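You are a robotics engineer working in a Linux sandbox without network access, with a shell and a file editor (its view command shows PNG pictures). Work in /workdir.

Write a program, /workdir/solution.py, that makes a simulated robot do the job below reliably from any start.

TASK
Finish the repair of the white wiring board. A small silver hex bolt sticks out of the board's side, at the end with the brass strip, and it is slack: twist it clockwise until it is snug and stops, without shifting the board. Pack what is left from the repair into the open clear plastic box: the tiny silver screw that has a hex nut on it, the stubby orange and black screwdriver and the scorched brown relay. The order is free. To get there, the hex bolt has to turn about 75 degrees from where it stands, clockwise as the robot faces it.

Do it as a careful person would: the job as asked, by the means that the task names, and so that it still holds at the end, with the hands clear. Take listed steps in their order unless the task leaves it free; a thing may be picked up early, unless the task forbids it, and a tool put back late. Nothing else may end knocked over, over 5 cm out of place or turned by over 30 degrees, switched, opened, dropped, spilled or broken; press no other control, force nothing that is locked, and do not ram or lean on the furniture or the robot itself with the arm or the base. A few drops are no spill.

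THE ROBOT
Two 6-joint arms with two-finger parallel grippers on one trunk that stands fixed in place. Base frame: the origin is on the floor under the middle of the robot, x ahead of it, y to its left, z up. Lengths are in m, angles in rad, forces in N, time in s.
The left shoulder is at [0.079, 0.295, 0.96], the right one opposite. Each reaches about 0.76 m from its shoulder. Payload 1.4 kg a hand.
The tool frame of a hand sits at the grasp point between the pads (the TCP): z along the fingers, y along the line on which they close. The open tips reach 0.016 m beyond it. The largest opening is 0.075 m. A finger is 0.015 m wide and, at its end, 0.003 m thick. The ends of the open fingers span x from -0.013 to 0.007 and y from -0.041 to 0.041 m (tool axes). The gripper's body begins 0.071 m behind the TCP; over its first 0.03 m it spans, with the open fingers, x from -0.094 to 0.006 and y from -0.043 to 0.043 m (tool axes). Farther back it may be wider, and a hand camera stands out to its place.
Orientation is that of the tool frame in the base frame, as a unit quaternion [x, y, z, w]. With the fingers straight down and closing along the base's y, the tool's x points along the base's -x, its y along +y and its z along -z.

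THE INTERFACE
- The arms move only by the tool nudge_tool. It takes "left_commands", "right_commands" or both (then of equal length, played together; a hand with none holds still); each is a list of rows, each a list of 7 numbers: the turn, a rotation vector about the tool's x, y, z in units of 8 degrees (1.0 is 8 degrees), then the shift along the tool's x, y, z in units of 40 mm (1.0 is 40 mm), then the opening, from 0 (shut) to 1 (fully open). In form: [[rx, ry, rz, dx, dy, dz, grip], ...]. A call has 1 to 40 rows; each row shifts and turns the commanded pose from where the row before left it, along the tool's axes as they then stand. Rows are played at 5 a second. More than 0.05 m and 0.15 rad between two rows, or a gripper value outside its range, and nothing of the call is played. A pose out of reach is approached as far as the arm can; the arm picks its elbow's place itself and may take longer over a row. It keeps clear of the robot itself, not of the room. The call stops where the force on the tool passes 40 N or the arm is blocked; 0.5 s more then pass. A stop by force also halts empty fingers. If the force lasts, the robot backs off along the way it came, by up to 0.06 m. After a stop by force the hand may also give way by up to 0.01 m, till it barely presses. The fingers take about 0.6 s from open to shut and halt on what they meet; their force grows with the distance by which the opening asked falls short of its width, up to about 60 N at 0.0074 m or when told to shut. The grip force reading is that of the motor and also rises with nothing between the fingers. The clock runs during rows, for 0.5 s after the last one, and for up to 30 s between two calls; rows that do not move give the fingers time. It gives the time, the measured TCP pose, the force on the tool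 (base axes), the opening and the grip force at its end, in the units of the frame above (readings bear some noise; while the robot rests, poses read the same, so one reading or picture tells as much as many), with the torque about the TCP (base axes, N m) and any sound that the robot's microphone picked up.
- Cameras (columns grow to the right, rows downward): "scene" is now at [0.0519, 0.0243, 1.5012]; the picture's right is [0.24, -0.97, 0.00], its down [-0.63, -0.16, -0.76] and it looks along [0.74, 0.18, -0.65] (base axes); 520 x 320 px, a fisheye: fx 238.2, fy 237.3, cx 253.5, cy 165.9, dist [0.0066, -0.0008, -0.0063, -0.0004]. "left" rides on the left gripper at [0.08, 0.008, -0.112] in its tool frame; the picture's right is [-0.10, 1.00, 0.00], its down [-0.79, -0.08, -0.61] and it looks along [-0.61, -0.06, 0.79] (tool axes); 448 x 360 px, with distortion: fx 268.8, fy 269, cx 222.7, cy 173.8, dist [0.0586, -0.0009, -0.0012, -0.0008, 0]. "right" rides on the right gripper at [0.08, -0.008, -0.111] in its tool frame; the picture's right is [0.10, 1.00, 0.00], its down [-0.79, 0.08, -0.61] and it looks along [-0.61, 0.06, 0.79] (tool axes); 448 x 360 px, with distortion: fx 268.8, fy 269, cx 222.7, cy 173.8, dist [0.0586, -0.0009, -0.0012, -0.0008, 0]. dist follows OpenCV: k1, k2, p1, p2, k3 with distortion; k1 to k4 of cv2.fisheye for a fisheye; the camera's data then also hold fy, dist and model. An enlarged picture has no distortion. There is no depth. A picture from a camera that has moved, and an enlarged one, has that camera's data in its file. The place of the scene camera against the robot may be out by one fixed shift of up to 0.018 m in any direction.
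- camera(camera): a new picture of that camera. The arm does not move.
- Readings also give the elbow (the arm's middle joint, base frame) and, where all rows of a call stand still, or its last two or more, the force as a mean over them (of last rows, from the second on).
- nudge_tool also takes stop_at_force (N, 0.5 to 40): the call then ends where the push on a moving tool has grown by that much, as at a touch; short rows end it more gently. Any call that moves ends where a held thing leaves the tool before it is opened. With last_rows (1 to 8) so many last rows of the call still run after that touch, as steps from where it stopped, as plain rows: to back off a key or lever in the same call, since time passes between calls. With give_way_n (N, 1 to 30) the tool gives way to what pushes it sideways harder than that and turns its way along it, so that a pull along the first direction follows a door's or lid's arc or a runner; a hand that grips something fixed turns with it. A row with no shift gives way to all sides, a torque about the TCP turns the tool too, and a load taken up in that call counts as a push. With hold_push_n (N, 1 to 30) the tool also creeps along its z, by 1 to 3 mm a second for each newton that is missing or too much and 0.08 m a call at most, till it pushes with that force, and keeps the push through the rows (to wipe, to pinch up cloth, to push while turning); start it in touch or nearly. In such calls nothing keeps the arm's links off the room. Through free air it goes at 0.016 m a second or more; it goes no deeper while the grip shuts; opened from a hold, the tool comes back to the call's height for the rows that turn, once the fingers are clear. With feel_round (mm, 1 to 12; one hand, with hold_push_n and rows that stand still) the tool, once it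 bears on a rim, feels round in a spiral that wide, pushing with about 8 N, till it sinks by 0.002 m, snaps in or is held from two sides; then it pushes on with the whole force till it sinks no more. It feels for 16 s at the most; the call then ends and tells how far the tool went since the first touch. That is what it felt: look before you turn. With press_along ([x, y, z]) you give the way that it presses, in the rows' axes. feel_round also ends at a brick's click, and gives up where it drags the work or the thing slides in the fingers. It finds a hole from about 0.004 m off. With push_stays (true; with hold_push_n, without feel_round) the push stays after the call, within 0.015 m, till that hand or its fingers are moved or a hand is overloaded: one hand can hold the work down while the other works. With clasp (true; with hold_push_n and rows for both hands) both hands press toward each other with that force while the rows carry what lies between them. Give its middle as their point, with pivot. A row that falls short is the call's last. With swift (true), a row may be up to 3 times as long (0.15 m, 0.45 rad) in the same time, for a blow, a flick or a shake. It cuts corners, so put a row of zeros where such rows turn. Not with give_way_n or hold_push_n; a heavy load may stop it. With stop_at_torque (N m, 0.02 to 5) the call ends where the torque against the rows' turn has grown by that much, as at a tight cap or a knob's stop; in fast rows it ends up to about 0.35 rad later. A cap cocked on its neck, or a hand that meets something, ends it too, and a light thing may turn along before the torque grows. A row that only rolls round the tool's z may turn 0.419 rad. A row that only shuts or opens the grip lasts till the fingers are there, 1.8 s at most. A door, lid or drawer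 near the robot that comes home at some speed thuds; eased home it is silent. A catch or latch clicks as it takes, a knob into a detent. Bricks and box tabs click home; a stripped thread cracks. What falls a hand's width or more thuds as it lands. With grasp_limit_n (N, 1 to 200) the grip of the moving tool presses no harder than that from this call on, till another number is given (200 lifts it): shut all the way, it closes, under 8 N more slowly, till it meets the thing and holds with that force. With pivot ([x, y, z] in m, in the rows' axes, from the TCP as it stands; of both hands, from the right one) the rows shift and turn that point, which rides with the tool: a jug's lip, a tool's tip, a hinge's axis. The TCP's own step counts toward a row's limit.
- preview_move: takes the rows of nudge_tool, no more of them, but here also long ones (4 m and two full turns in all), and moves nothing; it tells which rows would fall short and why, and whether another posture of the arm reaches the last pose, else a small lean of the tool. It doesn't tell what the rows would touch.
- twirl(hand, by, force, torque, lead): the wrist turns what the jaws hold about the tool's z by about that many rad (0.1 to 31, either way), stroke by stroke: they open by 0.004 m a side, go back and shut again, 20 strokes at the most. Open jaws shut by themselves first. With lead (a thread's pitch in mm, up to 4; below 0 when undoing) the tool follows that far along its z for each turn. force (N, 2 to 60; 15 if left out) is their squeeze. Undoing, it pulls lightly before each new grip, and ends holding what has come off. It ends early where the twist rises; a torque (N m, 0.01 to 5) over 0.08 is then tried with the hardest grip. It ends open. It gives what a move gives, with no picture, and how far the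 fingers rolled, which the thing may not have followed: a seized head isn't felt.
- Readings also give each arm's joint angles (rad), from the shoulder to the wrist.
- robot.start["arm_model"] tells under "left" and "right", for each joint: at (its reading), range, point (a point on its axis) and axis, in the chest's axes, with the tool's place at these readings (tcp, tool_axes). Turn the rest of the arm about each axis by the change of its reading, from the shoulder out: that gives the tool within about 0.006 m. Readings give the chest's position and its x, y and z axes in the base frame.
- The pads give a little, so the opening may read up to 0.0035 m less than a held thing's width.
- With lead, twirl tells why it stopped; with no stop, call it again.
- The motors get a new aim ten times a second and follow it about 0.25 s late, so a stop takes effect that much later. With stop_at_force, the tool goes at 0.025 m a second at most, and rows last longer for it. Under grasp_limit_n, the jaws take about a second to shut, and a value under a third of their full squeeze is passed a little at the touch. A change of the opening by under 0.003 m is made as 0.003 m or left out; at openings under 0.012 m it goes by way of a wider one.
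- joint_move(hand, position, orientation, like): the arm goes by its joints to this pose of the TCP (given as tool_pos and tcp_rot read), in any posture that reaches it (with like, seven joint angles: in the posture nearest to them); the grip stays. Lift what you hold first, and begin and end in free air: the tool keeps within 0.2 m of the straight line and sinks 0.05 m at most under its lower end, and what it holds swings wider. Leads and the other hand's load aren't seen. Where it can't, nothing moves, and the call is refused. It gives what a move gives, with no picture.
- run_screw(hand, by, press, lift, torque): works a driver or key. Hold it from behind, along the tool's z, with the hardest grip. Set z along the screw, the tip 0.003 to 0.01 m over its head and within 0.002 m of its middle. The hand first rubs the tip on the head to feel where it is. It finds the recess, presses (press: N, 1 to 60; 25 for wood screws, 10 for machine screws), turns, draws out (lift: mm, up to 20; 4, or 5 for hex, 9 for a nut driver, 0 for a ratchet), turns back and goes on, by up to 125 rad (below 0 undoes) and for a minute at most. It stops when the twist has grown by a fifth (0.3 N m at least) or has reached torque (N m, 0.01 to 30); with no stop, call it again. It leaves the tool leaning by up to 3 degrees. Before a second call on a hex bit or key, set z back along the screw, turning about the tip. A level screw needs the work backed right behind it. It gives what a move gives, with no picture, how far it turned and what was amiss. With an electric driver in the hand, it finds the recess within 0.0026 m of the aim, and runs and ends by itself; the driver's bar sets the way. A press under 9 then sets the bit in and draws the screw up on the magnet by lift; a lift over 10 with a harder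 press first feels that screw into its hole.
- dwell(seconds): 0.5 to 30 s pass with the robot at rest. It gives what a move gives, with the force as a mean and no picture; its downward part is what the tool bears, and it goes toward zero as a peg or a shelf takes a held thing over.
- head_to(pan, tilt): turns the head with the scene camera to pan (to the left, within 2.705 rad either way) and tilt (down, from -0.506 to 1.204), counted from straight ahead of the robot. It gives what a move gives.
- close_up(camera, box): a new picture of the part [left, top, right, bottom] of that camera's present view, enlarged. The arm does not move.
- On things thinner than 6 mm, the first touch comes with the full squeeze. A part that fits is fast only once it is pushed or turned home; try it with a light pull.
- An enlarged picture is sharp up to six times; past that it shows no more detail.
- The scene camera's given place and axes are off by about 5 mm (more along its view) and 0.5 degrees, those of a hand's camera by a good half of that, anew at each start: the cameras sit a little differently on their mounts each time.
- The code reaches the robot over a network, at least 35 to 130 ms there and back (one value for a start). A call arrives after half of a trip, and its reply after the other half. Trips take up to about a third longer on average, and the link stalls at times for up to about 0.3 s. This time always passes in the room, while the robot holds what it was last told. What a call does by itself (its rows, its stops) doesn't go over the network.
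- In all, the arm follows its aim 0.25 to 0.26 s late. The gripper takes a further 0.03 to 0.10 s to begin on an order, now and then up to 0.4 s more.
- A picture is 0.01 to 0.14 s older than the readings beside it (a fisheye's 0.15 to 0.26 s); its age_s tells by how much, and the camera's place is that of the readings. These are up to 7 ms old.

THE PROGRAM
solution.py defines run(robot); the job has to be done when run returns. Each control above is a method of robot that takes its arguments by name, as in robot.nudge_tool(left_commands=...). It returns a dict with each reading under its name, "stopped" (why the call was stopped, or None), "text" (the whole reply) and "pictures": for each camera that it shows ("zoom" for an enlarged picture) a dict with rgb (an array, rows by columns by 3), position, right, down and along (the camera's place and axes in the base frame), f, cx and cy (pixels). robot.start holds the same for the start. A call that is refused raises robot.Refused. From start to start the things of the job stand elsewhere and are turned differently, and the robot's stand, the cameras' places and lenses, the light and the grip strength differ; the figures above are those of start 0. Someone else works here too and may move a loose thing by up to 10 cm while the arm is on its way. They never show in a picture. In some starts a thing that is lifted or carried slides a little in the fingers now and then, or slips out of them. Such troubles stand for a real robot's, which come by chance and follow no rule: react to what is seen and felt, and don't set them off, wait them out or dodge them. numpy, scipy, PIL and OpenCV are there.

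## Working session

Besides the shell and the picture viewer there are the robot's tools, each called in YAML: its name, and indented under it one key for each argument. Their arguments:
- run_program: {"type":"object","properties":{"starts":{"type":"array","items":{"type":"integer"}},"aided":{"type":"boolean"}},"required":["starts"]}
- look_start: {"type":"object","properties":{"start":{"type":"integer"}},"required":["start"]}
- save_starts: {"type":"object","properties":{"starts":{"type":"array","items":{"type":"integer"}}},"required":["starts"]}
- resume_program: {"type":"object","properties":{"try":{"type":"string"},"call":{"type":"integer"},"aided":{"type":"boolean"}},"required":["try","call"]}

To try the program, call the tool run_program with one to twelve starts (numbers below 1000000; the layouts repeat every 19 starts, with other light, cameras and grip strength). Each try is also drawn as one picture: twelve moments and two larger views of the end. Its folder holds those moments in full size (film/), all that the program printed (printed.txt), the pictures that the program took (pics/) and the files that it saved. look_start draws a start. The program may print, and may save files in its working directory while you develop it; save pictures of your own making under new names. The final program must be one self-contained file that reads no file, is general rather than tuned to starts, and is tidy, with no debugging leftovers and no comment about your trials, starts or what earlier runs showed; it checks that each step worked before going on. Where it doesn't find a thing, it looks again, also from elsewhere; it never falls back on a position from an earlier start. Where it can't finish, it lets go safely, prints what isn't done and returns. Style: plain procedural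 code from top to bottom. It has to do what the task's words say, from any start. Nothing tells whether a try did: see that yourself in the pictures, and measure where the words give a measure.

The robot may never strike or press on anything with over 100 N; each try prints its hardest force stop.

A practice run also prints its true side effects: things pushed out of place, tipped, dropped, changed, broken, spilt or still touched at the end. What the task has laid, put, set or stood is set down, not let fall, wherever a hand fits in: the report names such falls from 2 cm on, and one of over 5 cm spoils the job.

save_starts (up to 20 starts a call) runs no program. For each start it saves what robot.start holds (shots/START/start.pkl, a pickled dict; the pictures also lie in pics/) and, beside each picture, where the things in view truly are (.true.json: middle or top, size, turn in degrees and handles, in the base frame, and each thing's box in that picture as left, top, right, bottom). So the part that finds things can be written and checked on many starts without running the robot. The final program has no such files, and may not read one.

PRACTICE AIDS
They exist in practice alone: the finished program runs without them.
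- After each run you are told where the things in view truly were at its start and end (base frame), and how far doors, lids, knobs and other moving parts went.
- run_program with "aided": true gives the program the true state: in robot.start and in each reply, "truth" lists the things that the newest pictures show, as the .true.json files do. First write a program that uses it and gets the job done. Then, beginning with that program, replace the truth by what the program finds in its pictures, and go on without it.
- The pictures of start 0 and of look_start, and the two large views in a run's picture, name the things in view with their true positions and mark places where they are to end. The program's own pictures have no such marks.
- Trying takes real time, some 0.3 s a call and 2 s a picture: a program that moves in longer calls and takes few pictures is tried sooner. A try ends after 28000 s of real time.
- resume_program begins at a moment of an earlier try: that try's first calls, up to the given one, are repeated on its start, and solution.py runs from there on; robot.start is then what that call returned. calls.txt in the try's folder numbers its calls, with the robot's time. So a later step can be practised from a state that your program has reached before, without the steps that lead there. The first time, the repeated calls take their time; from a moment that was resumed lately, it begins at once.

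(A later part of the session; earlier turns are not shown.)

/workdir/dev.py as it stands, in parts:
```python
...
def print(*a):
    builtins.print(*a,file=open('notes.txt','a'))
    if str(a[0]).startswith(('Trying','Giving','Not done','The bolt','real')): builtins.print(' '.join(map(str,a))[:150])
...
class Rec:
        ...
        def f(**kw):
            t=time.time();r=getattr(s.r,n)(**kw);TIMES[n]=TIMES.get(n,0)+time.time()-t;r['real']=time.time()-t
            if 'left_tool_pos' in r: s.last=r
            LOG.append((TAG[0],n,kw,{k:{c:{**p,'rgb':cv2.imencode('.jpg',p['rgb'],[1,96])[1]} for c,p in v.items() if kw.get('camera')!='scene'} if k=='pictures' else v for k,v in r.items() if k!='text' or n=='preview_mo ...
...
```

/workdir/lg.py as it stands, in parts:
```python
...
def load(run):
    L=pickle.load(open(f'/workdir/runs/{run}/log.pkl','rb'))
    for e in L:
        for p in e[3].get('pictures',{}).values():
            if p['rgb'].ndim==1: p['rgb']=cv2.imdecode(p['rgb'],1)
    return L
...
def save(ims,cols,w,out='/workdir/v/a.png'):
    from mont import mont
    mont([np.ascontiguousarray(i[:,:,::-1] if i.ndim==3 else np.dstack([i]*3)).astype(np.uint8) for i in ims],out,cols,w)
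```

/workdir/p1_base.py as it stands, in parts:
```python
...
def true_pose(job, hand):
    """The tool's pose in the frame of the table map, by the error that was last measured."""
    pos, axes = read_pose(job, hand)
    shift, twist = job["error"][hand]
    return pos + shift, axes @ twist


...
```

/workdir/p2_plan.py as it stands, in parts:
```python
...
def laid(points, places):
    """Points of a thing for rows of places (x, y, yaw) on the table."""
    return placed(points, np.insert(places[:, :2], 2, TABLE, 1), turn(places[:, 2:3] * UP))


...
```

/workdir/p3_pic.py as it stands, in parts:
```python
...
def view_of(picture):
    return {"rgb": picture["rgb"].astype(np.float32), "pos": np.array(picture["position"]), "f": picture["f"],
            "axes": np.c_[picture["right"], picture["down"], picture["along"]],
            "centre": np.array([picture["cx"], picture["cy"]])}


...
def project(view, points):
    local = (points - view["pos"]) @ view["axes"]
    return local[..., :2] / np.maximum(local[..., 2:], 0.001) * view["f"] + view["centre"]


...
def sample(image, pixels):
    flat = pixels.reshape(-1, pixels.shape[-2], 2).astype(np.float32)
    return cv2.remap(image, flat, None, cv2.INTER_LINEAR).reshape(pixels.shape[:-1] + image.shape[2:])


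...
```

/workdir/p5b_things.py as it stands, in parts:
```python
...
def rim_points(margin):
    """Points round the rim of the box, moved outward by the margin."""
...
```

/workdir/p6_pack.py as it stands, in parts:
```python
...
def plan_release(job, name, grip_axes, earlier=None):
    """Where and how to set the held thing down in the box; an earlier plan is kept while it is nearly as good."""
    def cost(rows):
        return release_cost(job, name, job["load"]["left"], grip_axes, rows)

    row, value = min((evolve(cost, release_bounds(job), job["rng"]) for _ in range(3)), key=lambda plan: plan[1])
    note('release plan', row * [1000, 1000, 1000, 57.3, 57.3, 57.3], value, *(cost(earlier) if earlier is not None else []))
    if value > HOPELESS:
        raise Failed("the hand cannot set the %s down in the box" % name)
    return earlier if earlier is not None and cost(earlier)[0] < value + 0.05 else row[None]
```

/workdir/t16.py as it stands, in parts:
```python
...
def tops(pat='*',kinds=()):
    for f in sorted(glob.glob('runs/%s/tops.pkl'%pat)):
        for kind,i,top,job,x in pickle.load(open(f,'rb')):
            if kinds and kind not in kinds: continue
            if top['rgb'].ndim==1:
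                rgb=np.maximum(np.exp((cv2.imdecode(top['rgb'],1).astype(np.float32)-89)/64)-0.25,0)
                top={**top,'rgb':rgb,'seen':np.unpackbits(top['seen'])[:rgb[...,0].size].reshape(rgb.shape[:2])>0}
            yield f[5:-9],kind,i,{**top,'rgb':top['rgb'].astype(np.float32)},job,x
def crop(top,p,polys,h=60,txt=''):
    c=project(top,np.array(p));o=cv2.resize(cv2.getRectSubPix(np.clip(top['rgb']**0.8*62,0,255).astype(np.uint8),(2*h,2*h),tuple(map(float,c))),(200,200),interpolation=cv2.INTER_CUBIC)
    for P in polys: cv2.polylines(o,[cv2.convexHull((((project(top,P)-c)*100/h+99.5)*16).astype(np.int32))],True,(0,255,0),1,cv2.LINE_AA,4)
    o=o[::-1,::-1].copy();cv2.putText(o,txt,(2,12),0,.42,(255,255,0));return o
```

run_program:
  starts: [208,209,210,211,212,213,214,215,216,217,218,225]

```text
start 208: the program ran to its end; ended at 548 s after 244 calls; force stops 0; side effects: none; picture: runs/022_start208/film.png
truly, at the start (base frame, m): spare screw with nut middle [0.403, 0.16, 0.712], turned -69.0 degrees; lidded parts box middle [0.552, 0.1, 0.735], turned -137.0 degrees; stubby screwdriver middle [0.463, 0.282, 0.721], turned 124.0 degrees; scorched relay middle [0.603, 0.266, 0.716], turned 114.0 degrees; lid middle [0.243, 0.296, 0.723], turned 135.0 degrees; left brass pad middle [0.484, 0.41, 0.749], slid to 0.0 (shut 0.0, open 0.0); tester dial middle [0.418, 0.476, 0.757], turned to 0.0 degrees (shut 0.0, open 80.0); tester relay base middle [0.479, 0.463, 0.76], slid to 0.0 (shut 0.0, open 0.0); test button middle [0.515, 0.436, 0.752], slid to -0.0 (shut 0.0, open 0.003); relay tester middle [0.487, 0.455, 0.726], turned 135.0 degrees; cross-head screwdriver middle [0.199, 0.524, 0.719], turned 135.0 degrees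; nine volt battery middle [0.469, 0.524, 0.773], turned 135.0 degrees; battery holder middle [0.469, 0.524, 0.753], slid to 0.0 (shut 0.0, open 0.0); plug-in relay middle [0.347, 0.541, 0.718], turned 94.0 degrees; plug-in relay middle [0.372, 0.569, 0.718], turned 95.0 degrees; plug-in relay middle [0.403, 0.594, 0.718], turned 95.0 degrees
truly, at the end (base frame, m): hex bolt middle [0.575, -0.214, 0.714], turned to 0.0 degrees (shut 0.0, open 1800.0); spare screw with nut middle [0.553, 0.106, 0.714], turned -81.0 degrees; lidded parts box middle [0.552, 0.1, 0.735], turned -137.0 degrees; stubby screwdriver middle [0.573, 0.102, 0.725], turned -113.0 degrees; scorched relay middle [0.532, 0.08, 0.72], turned 169.0 degrees; top drawer middle [-0.105, 0.824, 0.729], slid to 0.0 (shut 0.0, open 0.304); cross-head screwdriver middle [0.199, 0.524, 0.719], turned 135.0 degrees; scrap tray middle [0.229, 0.699, 0.719], turned 135.0 degrees
truly, parts that move: left brass pad slides from 0 (shut) to 0 (open) mm: 0 at the start, 0 to 0 on the way, 0 at the end; tester dial turns from 0 (shut) to 80 (open) degrees: 0 at the start, 0 to 0 on the way, 0 at the end; tester relay base slides from 0 (shut) to 0 (open) mm: 0 at the start, 0 to 0 on the way, 0 at the end; test button slides from 0 (shut) to 3 (open) mm: -0 at the start, -0 to -0 on the way, -0 at the end; battery holder slides from 0 (shut) to 0 (open) mm: 0 at the start, 0 to 0 on the way, 0 at the end; top drawer slides from 0 (shut) to 304 (open) mm: 0 at the start, 0 to 0 on the way, 0 at the end; yellow wire length turns from 0 (shut) to 110 (open) degrees: 0 at the start, 0 to 0 on the way, 0 at the end; yellow wire length turns from 0 (shut) to 110 (open) degrees: -0 at the start, -1.4 to -0 on the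 way, -1.4 at the end
Trying again, as the relay does not show where it was
The bolt is snug and the three things are in the box.
real s 1788 {'nudge': 1393, 'close': 130, 'head_': 1, 'dwell': 8}

start 209: the program did not end by itself; ended at 296 s after 143 calls; force stops 0; side effects: none; picture: runs/022_start209/film.png
truly, at the start (base frame, m): hex bolt middle [0.332, -0.153, 0.714], turned to 75.0 degrees (shut 0.0, open 1800.0); spare screw with nut middle [0.503, 0.115, 0.712], turned 46.0 degrees; lidded parts box middle [0.538, -0.013, 0.735], turned -157.0 degrees; stubby screwdriver middle [0.598, 0.194, 0.721], turned -131.0 degrees; scorched relay middle [0.697, 0.161, 0.716], turned 68.0 degrees; plug-in relay middle [0.394, -0.207, 0.767], turned 179.0 degrees; plug-in relay middle [0.417, -0.208, 0.767], turned 179.0 degrees; plug-in relay middle [0.441, -0.208, 0.767], turned 179.0 degrees; ninth front relay base middle [0.394, -0.207, 0.739], slid to 0.0 (shut 0.0, open 0.0); eighth front relay base middle [0.417, -0.207, 0.739], slid to 0.0 (shut 0.0, open 0.0); yellow wire length middle [0.389, -0.249, 0.744], turned to -0.0 degrees (shut 0.0, open 110.0); seventh front relay base middle [0.441, -0.208, 0.739], slid to 0.0 (shut 0.0, open 0.0); yellow wire length middle [0.382, -0.276, 0.757], turned to 0.0 degrees (shut 0.0, open 110.0); black wire length middle [0.412, -0.249, 0.744], turned to -0.1 degrees (shut 0.0, open 110.0); black wire length middle [0.421, -0.249, 0.744], turned to -0.0 degrees (shut 0.0, open 110.0); black wire length middle [0.405, -0.277, 0.753], turned to -0.0 degrees (shut 0.0, open 110.0)
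truly, at the end (base frame, m): spare screw with nut middle [0.513, -0.003, 0.714], turned -13.0 degrees; lidded parts box middle [0.534, -0.014, 0.735], turned -158.0 degrees; stubby screwdriver middle [0.562, -0.018, 0.725], turned -134.0 degrees; scorched relay middle [0.518, -0.032, 0.72], turned 156.0 degrees
truly, parts that move: hex bolt turns from 0 (shut) to 1800 (open) degrees: 75 at the start, 75 to 75 on the way, 75 at the end; ninth front relay base slides from 0 (shut) to 0 (open) mm: 0 at the start, 0 to 0 on the way, 0 at the end; eighth front relay base slides from 0 (shut) to 0 (open) mm: 0 at the start, 0 to 0 on the way, 0 at the end; yellow wire length turns from 0 (shut) to 110 (open) degrees: -0 at the start, -0 to -0 on the way, -0 at the end; seventh front relay base slides from 0 (shut) to 0 (open) mm: 0 at the start, 0 to 0 on the way, 0 at the end; yellow wire length turns from 0 (shut) to 110 (open) degrees: 0 at the start, 0 to 0 on the way, 0 at the end; black wire length turns from 0 (shut) to 110 (open) degrees: -0.1 at the start, -0.1 to -0.1 on the way, -0.1 at the end; black wire length turns from 0 (shut) to 110 (open) degrees: -0 at the start, -0 to -0 on the way, -0 at the end

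start 210: the program ran to its end; ended at 505 s after 226 calls; force stops 0; side effects: none; picture: runs/022_start210/film.png
truly, at the start (base frame, m): hex bolt middle [0.307, -0.17, 0.714], turned to 75.0 degrees (shut 0.0, open 1800.0); spare screw with nut middle [0.506, 0.192, 0.712], turned -177.0 degrees; lidded parts box middle [0.51, -0.038, 0.735], turned -173.0 degrees; stubby screwdriver middle [0.577, 0.148, 0.721], turned -151.0 degrees; scorched relay middle [0.687, 0.125, 0.716], turned 65.0 degrees; plug-in relay middle [0.366, -0.227, 0.767], turned 176.0 degrees; plug-in relay middle [0.389, -0.229, 0.767], turned 176.0 degrees; plug-in relay middle [0.412, -0.231, 0.767], turned 176.0 degrees; ninth front relay base middle [0.366, -0.227, 0.739], slid to 0.0 (shut 0.0, open 0.0); eighth front relay base middle [0.389, -0.229, 0.739], slid to 0.0 (shut 0.0, open 0.0); seventh front relay base middle [0.412, -0.23, 0.739], slid to 0.0 (shut 0.0, open 0.0); yellow wire length middle [0.359, -0.269, 0.744], turned to -0.0 degrees (shut 0.0, open 110.0); black wire length middle [0.382, -0.27, 0.744], turned to -0.1 degrees (shut 0.0, open 110.0); sixth front relay base middle [0.439, -0.232, 0.738], slid to -0.0 (shut 0.0, open 0.0); yellow wire length middle [0.351, -0.296, 0.757], turned to 0.0 degrees (shut 0.0, open 110.0); black wire length middle [0.391, -0.271, 0.744], turned to -0.0 degrees (shut 0.0, open 110.0)
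truly, at the end (base frame, m): spare screw with nut middle [0.456, -0.048, 0.714], turned -154.0 degrees; lidded parts box middle [0.495, -0.038, 0.735], turned -173.0 degrees; stubby screwdriver middle [0.514, -0.042, 0.725], turned -154.0 degrees; scorched relay middle [0.481, -0.033, 0.72], turned -167.0 degrees
truly, parts that move: hex bolt turns from 0 (shut) to 1800 (open) degrees: 75 at the start, -0 to 75 on the way, -0 at the end; ninth front relay base slides from 0 (shut) to 0 (open) mm: 0 at the start, 0 to 0 on the way, 0 at the end; eighth front relay base slides from 0 (shut) to 0 (open) mm: 0 at the start, 0 to 0 on the way, 0 at the end; seventh front relay base slides from 0 (shut) to 0 (open) mm: 0 at the start, 0 to 0 on the way, 0 at the end; yellow wire length turns from 0 (shut) to 110 (open) degrees: -0 at the start, -0.8 to -0 on the way, -0.8 at the end; black wire length turns from 0 (shut) to 110 (open) degrees: -0.1 at the start, -0.3 to -0.1 on the way, -0.3 at the end; sixth front relay base slides from 0 (shut) to 0 (open) mm: -0 at the start, -0 to -0 on the way, -0 at the end; yellow wire length turns from 0 (shut) to 110 (open) degrees: 0 at the start, 0 to 0 on the way, 0 at the end
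The bolt is snug and the three things are in the box.
real s 1674 {'nudge': 1321, 'close': 120, 'head_': 2, 'dwell': 7}

start 211: the program did not end by itself; ended at 195 s after 83 calls; force stops 0; side effects: stubby screwdriver is still touched; picture: runs/022_start211/film.png
truly, at the start (base frame, m): hex bolt middle [0.326, -0.23, 0.714], turned to 75.0 degrees (shut 0.0, open 1800.0); spare screw with nut middle [0.531, 0.093, 0.712], turned -87.0 degrees; lidded parts box middle [0.579, -0.11, 0.735], turned 167.0 degrees; stubby screwdriver middle [0.607, 0.041, 0.721], turned -141.0 degrees; scorched relay middle [0.711, 0.06, 0.716], turned 64.0 degrees; plug-in relay middle [0.385, -0.288, 0.767], turned 175.0 degrees; plug-in relay middle [0.408, -0.29, 0.767], turned 175.0 degrees; plug-in relay middle [0.431, -0.292, 0.767], turned 175.0 degrees; ninth front relay base middle [0.385, -0.287, 0.739], slid to 0.0 (shut 0.0, open 0.0); eighth front relay base middle [0.408, -0.289, 0.739], slid to 0.0 (shut 0.0, open 0.0); yellow wire length middle [0.377, -0.329, 0.744], turned to -0.0 degrees (shut 0.0, open 110.0); yellow wire length middle [0.368, -0.356, 0.757], turned to 0.0 degrees (shut 0.0, open 110.0); seventh front relay base middle [0.431, -0.291, 0.739], slid to 0.0 (shut 0.0, open 0.0); black wire length middle [0.4, -0.331, 0.744], turned to -0.1 degrees (shut 0.0, open 110.0); black wire length middle [0.409, -0.331, 0.744], turned to -0.0 degrees (shut 0.0, open 110.0); black wire length middle [0.391, -0.358, 0.753], turned to -0.0 degrees (shut 0.0, open 110.0)
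truly, at the end (base frame, m): hex bolt middle [0.326, -0.23, 0.714], turned to 75.0 degrees (shut 0.0, open 1800.0); spare screw with nut middle [0.531, 0.093, 0.712], turned -87.0 degrees; lidded parts box middle [0.579, -0.11, 0.735], turned 167.0 degrees; stubby screwdriver middle [-0.058, 0.553, 0.987], turned -60.0 degrees; scorched relay middle [0.711, 0.06, 0.716], turned 64.0 degrees
truly, parts that move: hex bolt turns from 0 (shut) to 1800 (open) degrees: 75 at the start, 75 to 75 on the way, 75 at the end; ninth front relay base slides from 0 (shut) to 0 (open) mm: 0 at the start, 0 to 0 on the way, 0 at the end; eighth front relay base slides from 0 (shut) to 0 (open) mm: 0 at the start, 0 to 0 on the way, 0 at the end; yellow wire length turns from 0 (shut) to 110 (open) degrees: -0 at the start, -0 to -0 on the way, -0 at the end; yellow wire length turns from 0 (shut) to 110 (open) degrees: 0 at the start, 0 to 0 on the way, 0 at the end; seventh front relay base slides from 0 (shut) to 0 (open) mm: 0 at the start, 0 to 0 on the way, 0 at the end; black wire length turns from 0 (shut) to 110 (open) degrees: -0.1 at the start, -0.1 to -0.1 on the way, -0.1 at the end; black wire length turns from 0 (shut) to 110 (open) degrees: -0 at the start, -0 to -0 on the way, -0 at the end
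Trying again, as the box is no longer where it was
Trying again, as the box is no longer where it was
Trying again, as the box is no longer where it was

start 212: the program ran to its end; ended at 471 s after 217 calls; force stops 0; side effects: none; picture: runs/022_start212/film.png
truly, at the start (base frame, m): hex bolt middle [0.398, 0.091, 0.714], turned to 75.0 degrees (shut 0.0, open 1800.0); lidded parts box middle [0.449, 0.331, 0.735], turned -168.0 degrees; stubby screwdriver middle [0.36, 0.506, 0.721], turned 162.0 degrees; scorched relay middle [0.465, 0.567, 0.716], turned 109.0 degrees; white wire length middle [0.524, 0.264, 0.707], turned to -0.0 degrees (shut 0.0, open 110.0); half-connected wire middle [0.549, 0.269, 0.723], turned -140.0 degrees; half-connected wire middle [0.556, 0.262, 0.732], turned -140.0 degrees; yellow wire length middle [0.544, 0.273, 0.715], turned to 0.0 degrees (shut 0.0, open 110.0); half-connected wire middle [0.563, 0.274, 0.729], turned -140.0 degrees; half-connected wire middle [0.571, 0.282, 0.731], turned -140.0 degrees; yellow wire length middle [0.578, 0.269, 0.742], turned to 0.0 degrees (shut 0.0, open 110.0); yellow wire length middle [0.583, 0.276, 0.74], turned to 0.0 degrees (shut 0.0, open 110.0); half-connected wire middle [0.58, 0.294, 0.725], turned -140.0 degrees; white wire length middle [0.573, 0.271, 0.731], turned to -0.0 degrees (shut 0.0, open 110.0); board wire middle [0.598, 0.306, 0.724], turned -140.0 degrees; blue wire length middle [0.601, 0.283, 0.737], turned to -0.0 degrees (shut 0.0, open 110.0)
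truly, at the end (base frame, m): hex bolt middle [0.398, 0.091, 0.714], turned to -0.0 degrees (shut 0.0, open 1800.0); lidded parts box middle [0.449, 0.332, 0.735], turned -168.0 degrees; stubby screwdriver middle [0.469, 0.327, 0.725], turned -157.0 degrees; scorched relay middle [0.42, 0.326, 0.726], turned -42.0 degrees; lid middle [0.109, 0.627, 0.723], turned 130.0 degrees; cross-head screwdriver middle [0.084, 0.858, 0.719], turned 130.0 degrees
truly, parts that move: hex bolt turns from 0 (shut) to 1800 (open) degrees: 75 at the start, -0 to 75 on the way, -0 at the end; white wire length turns from 0 (shut) to 110 (open) degrees: -0 at the start, -0 to -0 on the way, -0 at the end; yellow wire length turns from 0 (shut) to 110 (open) degrees: 0 at the start, 0 to 0 on the way, 0 at the end; yellow wire length turns from 0 (shut) to 110 (open) degrees: 0 at the start, 0 to 0 on the way, 0 at the end; yellow wire length turns from 0 (shut) to 110 (open) degrees: 0 at the start, 0 to 0 on the way, 0 at the end; white wire length turns from 0 (shut) to 110 (open) degrees: -0 at the start, -0 to -0 on the way, -0 at the end; blue wire length turns from 0 (shut) to 110 (open) degrees: -0 at the start, -0 to -0 on the way, 0 at the end; white wire length turns from 0 (shut) to 110 (open) degrees: -0 at the start, -0 to -0 on the way, -0 at the end
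The bolt is snug and the three things are in the box.
real s 1781 {'nudge': 1432, 'close': 141, 'head_': 2, 'dwell': 8}

start 213: the program ran to its end; ended at 527 s after 247 calls; force stops 0; side effects: none; picture: runs/022_start213/film.png
truly, at the start (base frame, m): hex bolt middle [0.429, 0.055, 0.714], turned to 75.0 degrees (shut 0.0, open 1800.0); spare screw with nut middle [0.318, 0.464, 0.712], turned 90.0 degrees; lidded parts box middle [0.496, 0.338, 0.735], turned 86.0 degrees; stubby screwdriver middle [0.402, 0.545, 0.721], turned 123.0 degrees; scorched relay middle [0.5, 0.531, 0.716], turned 109.0 degrees; right brass pad middle [0.423, 0.651, 0.749], slid to 0.0 (shut 0.0, open 0.0); lid middle [0.144, 0.593, 0.723], turned 130.0 degrees; half-connected wire middle [0.604, 0.244, 0.731], turned -140.0 degrees; half-connected wire middle [0.612, 0.257, 0.725], turned -140.0 degrees; yellow wire length middle [0.615, 0.238, 0.74], turned to 0.0 degrees (shut 0.0, open 110.0); board wire middle [0.631, 0.269, 0.724], turned -140.0 degrees; blue wire length middle [0.633, 0.245, 0.737], turned to -0.0 degrees (shut 0.0, open 110.0); white wire length middle [0.644, 0.25, 0.737], turned to -0.0 degrees (shut 0.0, open 110.0); board wire middle [0.644, 0.287, 0.717], turned -140.0 degrees; half-connected wire middle [0.648, 0.265, 0.728], turned -140.0 degrees; plug-in relay middle [0.547, 0.084, 0.767], turned -140.0 degrees
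truly, at the end (base frame, m): hex bolt middle [0.429, 0.055, 0.714], turned to -0.0 degrees (shut 0.0, open 1800.0); spare screw with nut middle [0.499, 0.324, 0.713], turned -129.0 degrees; lidded parts box middle [0.494, 0.336, 0.735], turned 86.0 degrees; stubby screwdriver middle [0.485, 0.353, 0.725], turned -111.0 degrees; scorched relay middle [0.498, 0.303, 0.72], turned -66.0 degrees; lid middle [0.144, 0.593, 0.723], turned 130.0 degrees; cross-head screwdriver middle [0.121, 0.824, 0.719], turned 130.0 degrees
truly, parts that move: hex bolt turns from 0 (shut) to 1800 (open) degrees: 75 at the start, -0 to 75 on the way, -0 at the end; right brass pad slides from 0 (shut) to 0 (open) mm: 0 at the start, 0 to 0 on the way, 0 at the end; yellow wire length turns from 0 (shut) to 110 (open) degrees: 0 at the start, 0 to 0 on the way, 0 at the end; blue wire length turns from 0 (shut) to 110 (open) degrees: -0 at the start, -0 to -0 on the way, -0 at the end; white wire length turns from 0 (shut) to 110 (open) degrees: -0 at the start, -0 to -0 on the way, -0 at the end; yellow wire length turns from 0 (shut) to 110 (open) degrees: 0 at the start, 0 to 0 on the way, 0 at the end; yellow wire length turns from 0 (shut) to 110 (open) degrees: 0 at the start, 0 to 0 on the way, 0 at the end; tester dial turns from 0 (shut) to 80 (open) degrees: 0 at the start, 0 to 0 on the way, 0 at the end
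Trying again, as the box is no longer where it was
The bolt is snug and the three things are in the box.
real s 1926 {'nudge': 1687, 'close': 107, 'head_': 3, 'dwell': 15}

start 214: the program ran to its end; ended at 511 s after 219 calls; force stops 0; side effects: none; picture: runs/022_start214/film.png
truly, at the start (base frame, m): hex bolt middle [0.345, -0.165, 0.714], turned to 75.0 degrees (shut 0.0, open 1800.0); spare screw with nut middle [0.475, 0.204, 0.712], turned -69.0 degrees; lidded parts box middle [0.573, 0.063, 0.735], turned 111.0 degrees; stubby screwdriver middle [0.593, 0.225, 0.721], turned 101.0 degrees; scorched relay middle [0.7, 0.159, 0.716], turned 70.0 degrees; plug-in relay middle [0.408, -0.218, 0.767], turned -179.0 degrees; plug-in relay middle [0.431, -0.218, 0.767], turned -179.0 degrees; ninth front relay base middle [0.408, -0.218, 0.739], slid to 0.0 (shut 0.0, open 0.0); plug-in relay middle [0.455, -0.217, 0.767], turned -179.0 degrees; eighth front relay base middle [0.431, -0.217, 0.739], slid to 0.0 (shut 0.0, open 0.0); yellow wire length middle [0.404, -0.259, 0.744], turned to -0.0 degrees (shut 0.0, open 110.0); seventh front relay base middle [0.455, -0.217, 0.739], slid to 0.0 (shut 0.0, open 0.0); yellow wire length middle [0.398, -0.287, 0.757], turned to 0.0 degrees (shut 0.0, open 110.0); black wire length middle [0.428, -0.259, 0.744], turned to -0.1 degrees (shut 0.0, open 110.0); lid middle [0.464, 0.432, 0.723], turned 91.0 degrees; black wire length middle [0.436, -0.259, 0.744], turned to -0.0 degrees (shut 0.0, open 110.0)
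truly, at the end (base frame, m): spare screw with nut middle [0.556, 0.11, 0.737], turned -137.0 degrees; lidded parts box middle [0.569, 0.065, 0.735], turned 111.0 degrees; stubby screwdriver middle [0.571, 0.043, 0.725], turned 130.0 degrees; scorched relay middle [0.562, 0.096, 0.72], turned 91.0 degrees
truly, parts that move: hex bolt turns from 0 (shut) to 1800 (open) degrees: 75 at the start, -0 to 75 on the way, -0 at the end; ninth front relay base slides from 0 (shut) to 0 (open) mm: 0 at the start, 0 to 0 on the way, 0 at the end; eighth front relay base slides from 0 (shut) to 0 (open) mm: 0 at the start, 0 to 0 on the way, 0 at the end; yellow wire length turns from 0 (shut) to 110 (open) degrees: -0 at the start, -1.4 to -0 on the way, -1.4 at the end; seventh front relay base slides from 0 (shut) to 0 (open) mm: 0 at the start, 0 to 0 on the way, 0 at the end; yellow wire length turns from 0 (shut) to 110 (open) degrees: 0 at the start, 0 to 0 on the way, 0 at the end; black wire length turns from 0 (shut) to 110 (open) degrees: -0.1 at the start, -0.3 to -0.1 on the way, -0.3 at the end; black wire length turns from 0 (shut) to 110 (open) degrees: -0 at the start, -0.1 to -0 on the way, -0.1 at the end
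The bolt is snug and the three things are in the box.
real s 1679 {'nudge': 1327, 'close': 142, 'head_': 1, 'dwell': 5}

start 215: the program ran to its end; ended at 590 s after 256 calls; force stops 0; side effects: none; picture: runs/022_start215/film.png
truly, at the start (base frame, m): hex bolt middle [0.353, -0.211, 0.714], turned to 75.0 degrees (shut 0.0, open 1800.0); spare screw with nut middle [0.507, 0.155, 0.712], turned -83.0 degrees; lidded parts box middle [0.584, -0.034, 0.735], turned 136.0 degrees; stubby screwdriver middle [0.623, 0.137, 0.721], turned -123.0 degrees; scorched relay middle [0.699, 0.123, 0.716], turned 71.0 degrees; lid middle [0.455, 0.389, 0.723], turned 92.0 degrees; plug-in relay middle [0.418, -0.262, 0.767], turned -178.0 degrees; plug-in relay middle [0.441, -0.261, 0.767], turned -178.0 degrees; plug-in relay middle [0.465, -0.26, 0.767], turned -178.0 degrees; ninth front relay base middle [0.418, -0.262, 0.739], slid to 0.0 (shut 0.0, open 0.0); eighth front relay base middle [0.441, -0.261, 0.739], slid to 0.0 (shut 0.0, open 0.0); yellow wire length middle [0.416, -0.303, 0.744], turned to -0.0 degrees (shut 0.0, open 110.0); seventh front relay base middle [0.465, -0.26, 0.739], slid to 0.0 (shut 0.0, open 0.0); yellow wire length middle [0.41, -0.331, 0.757], turned to 0.0 degrees (shut 0.0, open 110.0); black wire length middle [0.439, -0.303, 0.744], turned to -0.1 degrees (shut 0.0, open 110.0); black wire length middle [0.447, -0.302, 0.744], turned to -0.0 degrees (shut 0.0, open 110.0)
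truly, at the end (base frame, m): hex bolt middle [0.353, -0.212, 0.714], turned to -0.0 degrees (shut 0.0, open 1800.0); spare screw with nut middle [0.544, 0.011, 0.714], turned -178.0 degrees; lidded parts box middle [0.583, -0.034, 0.735], turned 136.0 degrees; stubby screwdriver middle [0.594, -0.059, 0.725], turned 161.0 degrees; scorched relay middle [0.581, -0.025, 0.72], turned 122.0 degrees
truly, parts that move: hex bolt turns from 0 (shut) to 1800 (open) degrees: 75 at the start, -0 to 75 on the way, -0 at the end; ninth front relay base slides from 0 (shut) to 0 (open) mm: 0 at the start, 0 to 0 on the way, 0 at the end; eighth front relay base slides from 0 (shut) to 0 (open) mm: 0 at the start, 0 to 0 on the way, 0 at the end; yellow wire length turns from 0 (shut) to 110 (open) degrees: -0 at the start, -0 to -0 on the way, -0 at the end; seventh front relay base slides from 0 (shut) to 0 (open) mm: 0 at the start, 0 to 0 on the way, 0 at the end; yellow wire length turns from 0 (shut) to 110 (open) degrees: 0 at the start, 0 to 0 on the way, 0 at the end; black wire length turns from 0 (shut) to 110 (open) degrees: -0.1 at the start, -0.3 to -0.1 on the way, -0.3 at the end; black wire length turns from 0 (shut) to 110 (open) degrees: -0 at the start, -0.1 to -0 on the way, -0.1 at the end
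Trying again, as the left hand was stopped: stopped in row 8 (left hand): the held thing left the tool; the commanded pose is now the measured one
The bolt is snug and the three things are in the box.
real s 1828 {'nudge': 1448, 'close': 141, 'head_': 2, 'dwell': 9}

start 216: the program ran to its end; ended at 480 s after 229 calls; force stops 0; side effects: none; picture: runs/022_start216/film.png
truly, at the start (base frame, m): hex bolt middle [0.334, 0.091, 0.714], turned to 75.0 degrees (shut 0.0, open 1800.0); spare screw with nut middle [0.245, 0.367, 0.712], turned -176.0 degrees; lidded parts box middle [0.369, 0.403, 0.735], turned -32.0 degrees; stubby screwdriver middle [0.279, 0.541, 0.721], turned -123.0 degrees; scorched relay middle [0.366, 0.571, 0.716], turned 113.0 degrees; plug-in relay middle [0.416, 0.097, 0.767], turned -136.0 degrees; plug-in relay middle [0.433, 0.113, 0.767], turned -136.0 degrees; ninth front relay base middle [0.416, 0.097, 0.739], slid to 0.0 (shut 0.0, open 0.0); plug-in relay middle [0.449, 0.13, 0.767], turned -136.0 degrees; yellow wire length middle [0.457, 0.04, 0.757], turned to 0.0 degrees (shut 0.0, open 110.0); yellow wire length middle [0.442, 0.064, 0.744], turned to -0.0 degrees (shut 0.0, open 110.0); eighth front relay base middle [0.432, 0.113, 0.739], slid to 0.0 (shut 0.0, open 0.0); black wire length middle [0.459, 0.081, 0.744], turned to -0.1 degrees (shut 0.0, open 110.0); black wire length middle [0.473, 0.056, 0.753], turned to -0.0 degrees (shut 0.0, open 110.0); yellow wire length middle [0.487, 0.023, 0.767], turned to 0.0 degrees (shut 0.0, open 110.0); black wire length middle [0.456, 0.062, 0.734], turned to 0.0 degrees (shut 0.0, open 110.0)
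truly, at the end (base frame, m): hex bolt middle [0.334, 0.091, 0.714], turned to -0.0 degrees (shut 0.0, open 1800.0); spare screw with nut middle [0.316, 0.43, 0.714], turned 93.0 degrees; lidded parts box middle [0.368, 0.404, 0.735], turned -32.0 degrees; stubby screwdriver middle [0.387, 0.408, 0.725], turned 138.0 degrees; scorched relay middle [0.345, 0.411, 0.724], turned 50.0 degrees; lid middle [0.007, 0.605, 0.723], turned 134.0 degrees; tester dial middle [0.183, 0.783, 0.757], turned to 0.0 degrees (shut 0.0, open 80.0); plug-in relay middle [0.112, 0.848, 0.718], turned 94.0 degrees; tester relay base middle [0.244, 0.77, 0.76], slid to 0.0 (shut 0.0, open 0.0); plug-in relay middle [0.138, 0.876, 0.718], turned 94.0 degrees; nine volt battery middle [0.234, 0.831, 0.773], turned 134.0 degrees; spares tray middle [0.105, 0.911, 0.717], turned 134.0 degrees; relay tester middle [0.252, 0.761, 0.726], turned 134.0 degrees
truly, parts that move: hex bolt turns from 0 (shut) to 1800 (open) degrees: 75 at the start, -0 to 75 on the way, -0 at the end; ninth front relay base slides from 0 (shut) to 0 (open) mm: 0 at the start, 0 to 0 on the way, 0 at the end; yellow wire length turns from 0 (shut) to 110 (open) degrees: 0 at the start, 0 to 0 on the way, 0 at the end; yellow wire length turns from 0 (shut) to 110 (open) degrees: -0 at the start, -1.2 to -0 on the way, -1.2 at the end; eighth front relay base slides from 0 (shut) to 0 (open) mm: 0 at the start, 0 to 0 on the way, 0 at the end; black wire length turns from 0 (shut) to 110 (open) degrees: -0.1 at the start, -0.3 to -0.1 on the way, -0.3 at the end; black wire length turns from 0 (shut) to 110 (open) degrees: -0 at the start, -0.1 to -0 on the way, -0.1 at the end; yellow wire length turns from 0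 (shut) to 110 (open) degrees: 0 at the start, 0 to 0 on the way, 0 at the end
Trying again, as the relay does not show where it was
The bolt is snug and the three things are in the box.
real s 1757 {'nudge': 1514, 'close': 94, 'head_': 5, 'dwell': 13}

start 217: the program ran to its end; ended at 589 s after 249 calls; force stops 0; side effects: none; picture: runs/022_start217/film.png
truly, at the start (base frame, m): hex bolt middle [0.307, -0.147, 0.714], turned to 75.0 degrees (shut 0.0, open 1800.0); spare screw with nut middle [0.453, 0.172, 0.712], turned -98.0 degrees; lidded parts box middle [0.521, 0.018, 0.735], turned 96.0 degrees; stubby screwdriver middle [0.528, 0.234, 0.721], turned 153.0 degrees; scorched relay middle [0.658, 0.183, 0.716], turned 70.0 degrees; plug-in relay middle [0.371, -0.199, 0.767], turned -179.0 degrees; plug-in relay middle [0.394, -0.198, 0.767], turned -179.0 degrees; plug-in relay middle [0.418, -0.197, 0.767], turned -179.0 degrees; ninth front relay base middle [0.371, -0.198, 0.739], slid to 0.0 (shut 0.0, open 0.0); eighth front relay base middle [0.394, -0.198, 0.739], slid to 0.0 (shut 0.0, open 0.0); seventh front relay base middle [0.418, -0.197, 0.739], slid to 0.0 (shut 0.0, open 0.0); yellow wire length middle [0.368, -0.24, 0.744], turned to -0.0 degrees (shut 0.0, open 110.0); yellow wire length middle [0.362, -0.268, 0.757], turned to 0.0 degrees (shut 0.0, open 110.0); black wire length middle [0.391, -0.24, 0.744], turned to -0.1 degrees (shut 0.0, open 110.0); black wire length middle [0.4, -0.239, 0.744], turned to -0.0 degrees (shut 0.0, open 110.0); sixth front relay base middle [0.444, -0.196, 0.738], slid to -0.0 (shut 0.0, open 0.0)
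truly, at the end (base frame, m): hex bolt middle [0.307, -0.147, 0.714], turned to -0.0 degrees (shut 0.0, open 1800.0); spare screw with nut middle [0.512, 0.013, 0.714], turned 25.0 degrees; lidded parts box middle [0.523, 0.018, 0.735], turned 98.0 degrees; stubby screwdriver middle [0.53, -0.004, 0.725], turned 73.0 degrees; scorched relay middle [0.52, 0.052, 0.72], turned 96.0 degrees
truly, parts that move: hex bolt turns from 0 (shut) to 1800 (open) degrees: 75 at the start, -0 to 75 on the way, -0 at the end; ninth front relay base slides from 0 (shut) to 0 (open) mm: 0 at the start, 0 to 0 on the way, 0 at the end; eighth front relay base slides from 0 (shut) to 0 (open) mm: 0 at the start, 0 to 0 on the way, 0 at the end; seventh front relay base slides from 0 (shut) to 0 (open) mm: 0 at the start, 0 to 0 on the way, 0 at the end; yellow wire length turns from 0 (shut) to 110 (open) degrees: -0 at the start, -1.4 to -0 on the way, -1.4 at the end; yellow wire length turns from 0 (shut) to 110 (open) degrees: 0 at the start, 0 to 0 on the way, 0 at the end; black wire length turns from 0 (shut) to 110 (open) degrees: -0.1 at the start, -0.2 to -0.1 on the way, -0.2 at the end; black wire length turns from 0 (shut) to 110 (open) degrees: -0 at the start, -0.1 to -0 on the way, -0.1 at the end
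Trying again, as the screwdriver does not show where it was
The bolt is snug and the three things are in the box.
real s 1837 {'nudge': 1455, 'close': 135, 'head_': 2, 'dwell': 13}

start 218: the program ran to its end; ended at 519 s after 234 calls; force stops 0; side effects: none; picture: runs/022_start218/film.png
truly, at the start (base frame, m): hex bolt middle [0.341, 0.035, 0.714], turned to 75.0 degrees (shut 0.0, open 1800.0); spare screw with nut middle [0.222, 0.398, 0.712], turned -176.0 degrees; lidded parts box middle [0.418, 0.264, 0.735], turned -144.0 degrees; stubby screwdriver middle [0.399, 0.379, 0.721], turned 46.0 degrees; scorched relay middle [0.419, 0.51, 0.716], turned 108.0 degrees; plug-in relay middle [0.423, 0.033, 0.767], turned -141.0 degrees; plug-in relay middle [0.441, 0.048, 0.767], turned -141.0 degrees; plug-in relay middle [0.459, 0.062, 0.767], turned -141.0 degrees; ninth front relay base middle [0.423, 0.033, 0.739], slid to 0.0 (shut 0.0, open 0.0); eighth front relay base middle [0.441, 0.048, 0.739], slid to 0.0 (shut 0.0, open 0.0); yellow wire length middle [0.446, -0.002, 0.744], turned to -0.0 degrees (shut 0.0, open 110.0); yellow wire length middle [0.458, -0.028, 0.757], turned to 0.0 degrees (shut 0.0, open 110.0); seventh front relay base middle [0.459, 0.062, 0.739], slid to 0.0 (shut 0.0, open 0.0); black wire length middle [0.464, 0.012, 0.744], turned to -0.1 degrees (shut 0.0, open 110.0); black wire length middle [0.471, 0.018, 0.744], turned to -0.0 degrees (shut 0.0, open 110.0); black wire length middle [0.476, -0.013, 0.753], turned to -0.0 degrees (shut 0.0, open 110.0)
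truly, at the end (base frame, m): hex bolt middle [0.341, 0.035, 0.714], turned to -0.0 degrees (shut 0.0, open 1800.0); spare screw with nut middle [0.406, 0.271, 0.713], turned -73.0 degrees; lidded parts box middle [0.419, 0.266, 0.735], turned -144.0 degrees; stubby screwdriver middle [0.408, 0.247, 0.725], turned 23.0 degrees; scorched relay middle [0.441, 0.294, 0.72], turned 27.0 degrees; lid middle [0.064, 0.577, 0.723], turned 129.0 degrees; cross-head screwdriver middle [0.044, 0.808, 0.719], turned 129.0 degrees; tester dial middle [0.257, 0.738, 0.757], turned to 0.0 degrees (shut 0.0, open 80.0); plug-in relay middle [0.192, 0.81, 0.718], turned 88.0 degrees
truly, parts that move: hex bolt turns from 0 (shut) to 1800 (open) degrees: 75 at the start, -0 to 75 on the way, -0 at the end; ninth front relay base slides from 0 (shut) to 0 (open) mm: 0 at the start, 0 to 0 on the way, 0 at the end; eighth front relay base slides from 0 (shut) to 0 (open) mm: 0 at the start, 0 to 0 on the way, 0 at the end; yellow wire length turns from 0 (shut) to 110 (open) degrees: -0 at the start, -1.4 to -0 on the way, -1.4 at the end; yellow wire length turns from 0 (shut) to 110 (open) degrees: 0 at the start, 0 to 0 on the way, 0 at the end; seventh front relay base slides from 0 (shut) to 0 (open) mm: 0 at the start, 0 to 0 on the way, 0 at the end; black wire length turns from 0 (shut) to 110 (open) degrees: -0.1 at the start, -0.3 to -0.1 on the way, -0.3 at the end; black wire length turns from 0 (shut) to 110 (open) degrees: -0 at the start, -0.1 to -0 on the way, -0.1 at the end
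Trying again, as the screwdriver does not show where it was
The bolt is snug and the three things are in the box.
real s 1920 {'nudge': 1643, 'close': 137, 'head_': 4, 'dwell': 16}

start 225: the program ran to its end; ended at 529 s after 238 calls; force stops 0; side effects: none; picture: runs/022_start225/film.png
truly, at the start (base frame, m): hex bolt middle [0.639, -0.237, 0.714], turned to 75.0 degrees (shut 0.0, open 1800.0); spare screw with nut middle [0.497, 0.158, 0.712], turned -174.0 degrees; lidded parts box middle [0.657, 0.04, 0.735], turned 33.0 degrees; stubby screwdriver middle [0.64, 0.191, 0.721], turned -139.0 degrees; scorched relay middle [0.703, 0.241, 0.716], turned 110.0 degrees; lid middle [0.346, 0.298, 0.723], turned 131.0 degrees; cross-head screwdriver middle [0.32, 0.528, 0.719], turned 131.0 degrees
truly, at the end (base frame, m): hex bolt middle [0.639, -0.237, 0.714], turned to -0.0 degrees (shut 0.0, open 1800.0); spare screw with nut middle [0.629, 0.017, 0.736], turned 4.0 degrees; lidded parts box middle [0.656, 0.041, 0.735], turned 33.0 degrees; stubby screwdriver middle [0.673, 0.062, 0.725], turned -177.0 degrees; scorched relay middle [0.642, 0.017, 0.72], turned -131.0 degrees; top drawer middle [0.039, 0.851, 0.729], slid to 0.0 (shut 0.0, open 0.304)
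truly, parts that move: hex bolt turns from 0 (shut) to 1800 (open) degrees: 75 at the start, -0 to 75 on the way, -0 at the end; tester dial turns from 0 (shut) to 80 (open) degrees: 0 at the start, 0 to 0 on the way, 0 at the end; tester relay base slides from 0 (shut) to 0 (open) mm: 0 at the start, 0 to 0 on the way, 0 at the end; battery holder slides from 0 (shut) to 0 (open) mm: 0 at the start, 0 to 0 on the way, 0 at the end; top drawer slides from 0 (shut) to 304 (open) mm: 0 at the start, 0 to 0 on the way, 0 at the end; ninth front relay base slides from 0 (shut) to 0 (open) mm: 0 at the start, 0 to 0 on the way, 0 at the end; yellow wire length turns from 0 (shut) to 110 (open) degrees: -0 at the start, -0 to -0 on the way, 0 at the end; red wire length turns from 0 (shut) to 110 (open) degrees: 0 at the start, 0 to 0 on the way, 0 at the end
The bolt is snug and the three things are in the box.
real s 1754 {'nudge': 1392, 'close': 122, 'head_': 2, 'dwell': 6}
```

```bash
cd /workdir; python3 - <<'E'
import json,glob,cv2,numpy as np
from t16 import *
fs=[f for f in sorted(glob.glob('runs/022_start211/pics/*_zoom.json')) if json.load(open(f))['position'][2]<1.0]
ims=[cv2.imread(f[:-5]+'.png')[...,::-1] for f in fs[2:6]]
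save(ims,4,448)
import re
for run in sorted(glob.glob('runs/02[12]*/notes.txt')):
    L=open(run).read().split('\n');o=[]
    for i,l in enumerate(L):
        if l.startswith('release plan') and len(l.split(']')[1].split())==2:
            s=[x for x in L[i+1:i+3] if x.startswith(' saw')]
            if s: o.append(re.sub(r' +',' ',s[0][5:])+('!' if any('no longer' in x for x in L[i+1:i+4]) else ''))
    print(run[5:17],'; '.join(o))
E
```

```text
021_start200 0.35 [ 1 -1 0]; 0.53 [ 0 0 -1]; 0.35 [0 0 0]
021_start201 0.32 [ 0 3 -1]; 0.51 [ 0 0 -1]; 0.65 [0 0 0]
021_start202 0.46 [0 0 0]; 0.3 [ 1 -1 1]; 0.24 [ 1 -1 -1]
021_start203 0.49 [0 1 0]; 0.57 [0 0 0]; 0.54 [-3 2 0]
021_start204 0.44 [4 6 0]; 0.32 [0 0 0]; 0.54 [-4 0 0]
021_start205 0.3 [-1 3 0]; 0.52 [-1 1 0]; 0.37 [-1 1 0]; 0.67 [-1 0 0]; 0.41 [1 1 0]
021_start206 0.14 [ 6 -3 0]; 0.19 [-4 2 -1]; 0.06 [-7 -2 0]!; 0.35 [-3 -4 0]; 0.08 [-7 1 1]!; 0.38 [-3 -5 0]; 0.38 [-3 3 0]
021_start207 0.34 [ 3 -2 0]; 0.48 [-2 1 -1]; 0.27 [2 0 0]
022_start208 0.29 [-4 -1 0]; 0.53 [ 1 -1 0]; 0.47 [-1 0 0]
022_start209 0.36 [-1 5 0]; 0.35 [ 1 -1 0]; 0.64 [ 0 -1 0]
022_start210 0.24 [-4 4 0]; 0.58 [ 0 -1 0]; 0.17 [ 2 -7 -1]
022_start211 0.01 [1 4 0]!; 0.04 [6 2 0]!; 0.04 [-4 6 0]!
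022_start212 0.31 [-3 1 -1]; 0.58 [1 0 1]; 0.49 [-2 1 0]
022_start213 0.38 [ 0 -1 0]; 0.39 [0 2 1]; 0.38 [ 1 -1 -1]
022_start214 0.42 [-1 1 0]; 0.43 [ 0 -2 0]; 0.34 [ 3 -2 0]
022_start215 0.22 [ 1 -1 -1]; 0.32 [-2 2 0]; 0.62 [0 2 0]
022_start216 0.35 [ 5 -7 0]; 0.42 [0 0 0]; 0.41 [ 7 -7 0]
022_start217 0.23 [ 0 -6 0]; 0.44 [-1 1 0]; 0.45 [0 1 0]
022_start218 0.4 [0 1 0]; 0.4 [0 2 0]; 0.44 [-1 0 0]
022_start225 0.19 [-2 2 1]; 0.31 [-1 -1 1]; 0.31 [0 3 1]
```

View /workdir/v/a.png

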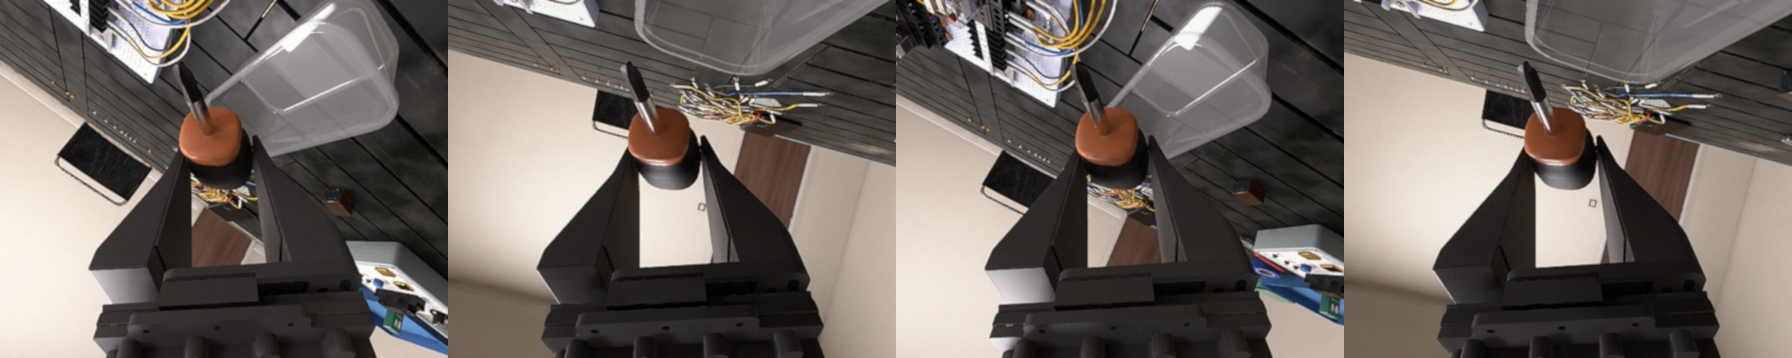

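```bash
cd /workdir && cat > t46.py <<'E'
from t16 import *
rows=[];ims=[]
prev=None
for run,kind,i,top,job,x in tops('022*',('sight',)):
    if x[0] is None or len(x[0])!=1 or len(x[0][0][0])!=70: continue
    L=pickle.load(open('runs/%s/log.pkl'%run,'rb'));job['reply']=L[i][4];pos,axes=true_pose(job,'left')
    cam=axes@job['eye']['left']['axes'][:,2];tilt=np.degrees(np.arccos(-cam[2]))
    sh=sample(top['seen'].astype(np.float32),project(top,laid(rim_points(0.),x[1][None]))).mean()
    cur=(run,i,job['error']['left'][0],x[1],tilt,sh,x[2])
    if prev and prev[0]==run and i-prev[1]<=4:
        rows.append((tilt,'%s %d tilt %.0f->%.0f seen %.2f->%.2f like %.2f->%.2f jump %s box %s'%(run[9:],i,prev[4],tilt,prev[5],sh,prev[6],x[2],((cur[2]-prev[2])*1000).round(),((x[1]-prev[3])[:2]*1000).round())))
    elif x[2]<0.33 or np.abs(x[1][:2]-job['box'][0][:2]).max()>0.012: ims.append(crop(top,np.r_[job['box'][0][:2],.766],[laid(rim_points(0.),x[1][None])[0]],140,'%s %d %.2f'%(run[9:],i,x[2])))
    prev=cur
for r in sorted(rows): print(r[1])
save(ims,4,300)
E
python3 t46.py
```

```text
218 51 tilt 44->38 seen 0.87->0.58 like 0.57->0.40 jump [ 0. -2.  1.] box [0. 1.]
218 123 tilt 54->38 seen 0.89->0.55 like 0.73->0.44 jump [-2. -0.  1.] box [-1. -0.]
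213 42 tilt 46->38 seen 0.79->0.61 like 0.60->0.38 jump [-6. -6. -1.] box [-0. -1.]
213 132 tilt 29->41 seen 0.86->0.58 like 0.52->0.38 jump [-2.  1.  0.] box [ 1. -1.]
212 107 tilt 43->43 seen 1.00->0.53 like 0.85->0.49 jump [-2. -0.  1.] box [-2.  1.]
216 128 tilt 43->46 seen 1.00->0.66 like 0.84->0.41 jump [  8. -10.  -1.] box [ 7. -7.]
212 36 tilt 43->51 seen 0.66->0.40 like 0.56->0.31 jump [-1.  1.  1.] box [-3.  1.]
216 36 tilt 44->51 seen 0.90->0.41 like 0.61->0.35 jump [ 2. -8.  0.] box [ 5. -7.]
216 88 tilt 49->51 seen 0.81->0.80 like 0.35->0.42 jump [-0. -0.  2.] box [ 0. -0.]
218 84 tilt 50->52 seen 0.84->0.81 like 0.51->0.40 jump [ 1.  0. -0.] box [0. 2.]
212 72 tilt 51->52 seen 0.81->0.81 like 0.61->0.58 jump [2. 0. 0.] box [ 1. -0.]
208 132 tilt 49->56 seen 1.00->0.60 like 0.73->0.47 jump [-0.  0.  1.] box [-1. -0.]
217 94 tilt 60->60 seen 0.84->0.83 like 0.61->0.44 jump [-1. -1. -0.] box [-1.  1.]
217 134 tilt 52->61 seen 0.76->0.62 like 0.63->0.45 jump [-1.  1.  1.] box [-0.  1.]
213 94 tilt 58->61 seen 0.83->0.67 like 0.42->0.39 jump [-2.  1.  2.] box [0. 2.]
210 77 tilt 59->62 seen 0.80->0.84 like 0.59->0.58 jump [-1. -2. -0.] box [ 0. -1.]
215 147 tilt 59->62 seen 0.77->0.80 like 0.61->0.62 jump [-1. -1.  1.] box [0. 2.]
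208 39 tilt 56->64 seen 0.80->0.41 like 0.50->0.29 jump [-1. -2.  1.] box [-4. -1.]
215 104 tilt 63->68 seen 0.89->0.68 like 0.58->0.32 jump [-1. -1. -1.] box [-2.  2.]
208 96 tilt 53->69 seen 0.81->0.82 like 0.61->0.53 jump [-0.  0.  1.] box [ 1. -1.]
214 78 tilt 62->71 seen 1.00->0.81 like 0.71->0.43 jump [0. 0. 0.] box [ 0. -2.]
217 56 tilt 57->72 seen 0.60->0.50 like 0.45->0.23 jump [-1.  0. -0.] box [-0. -6.]
210 41 tilt 58->74 seen 0.62->0.44 like 0.29->0.24 jump [-1. -0.  2.] box [-4.  4.]
210 112 tilt 57->75 seen 0.90->0.64 like 0.68->0.17 jump [ 0. -2. -1.] box [ 2. -7.]
214 41 tilt 59->75 seen 0.64->0.46 like 0.56->0.42 jump [-1.  1. -1.] box [-1.  1.]
214 115 tilt 59->75 seen 1.00->0.56 like 0.69->0.34 jump [-1. -1.  2.] box [ 3. -2.]
225 117 tilt 63->80 seen 0.98->0.59 like 0.70->0.31 jump [-1. -2.  1.] box [0. 3.]
215 40 tilt 64->83 seen 0.70->0.49 like 0.38->0.22 jump [-3.  1. -2.] box [ 1. -1.]
225 76 tilt 68->85 seen 0.79->0.57 like 0.57->0.31 jump [ 2. -1.  2.] box [-1. -1.]
225 38 tilt 71->95 seen 0.80->0.32 like 0.58->0.19 jump [0. 0. 0.] box [-2.  2.]
```

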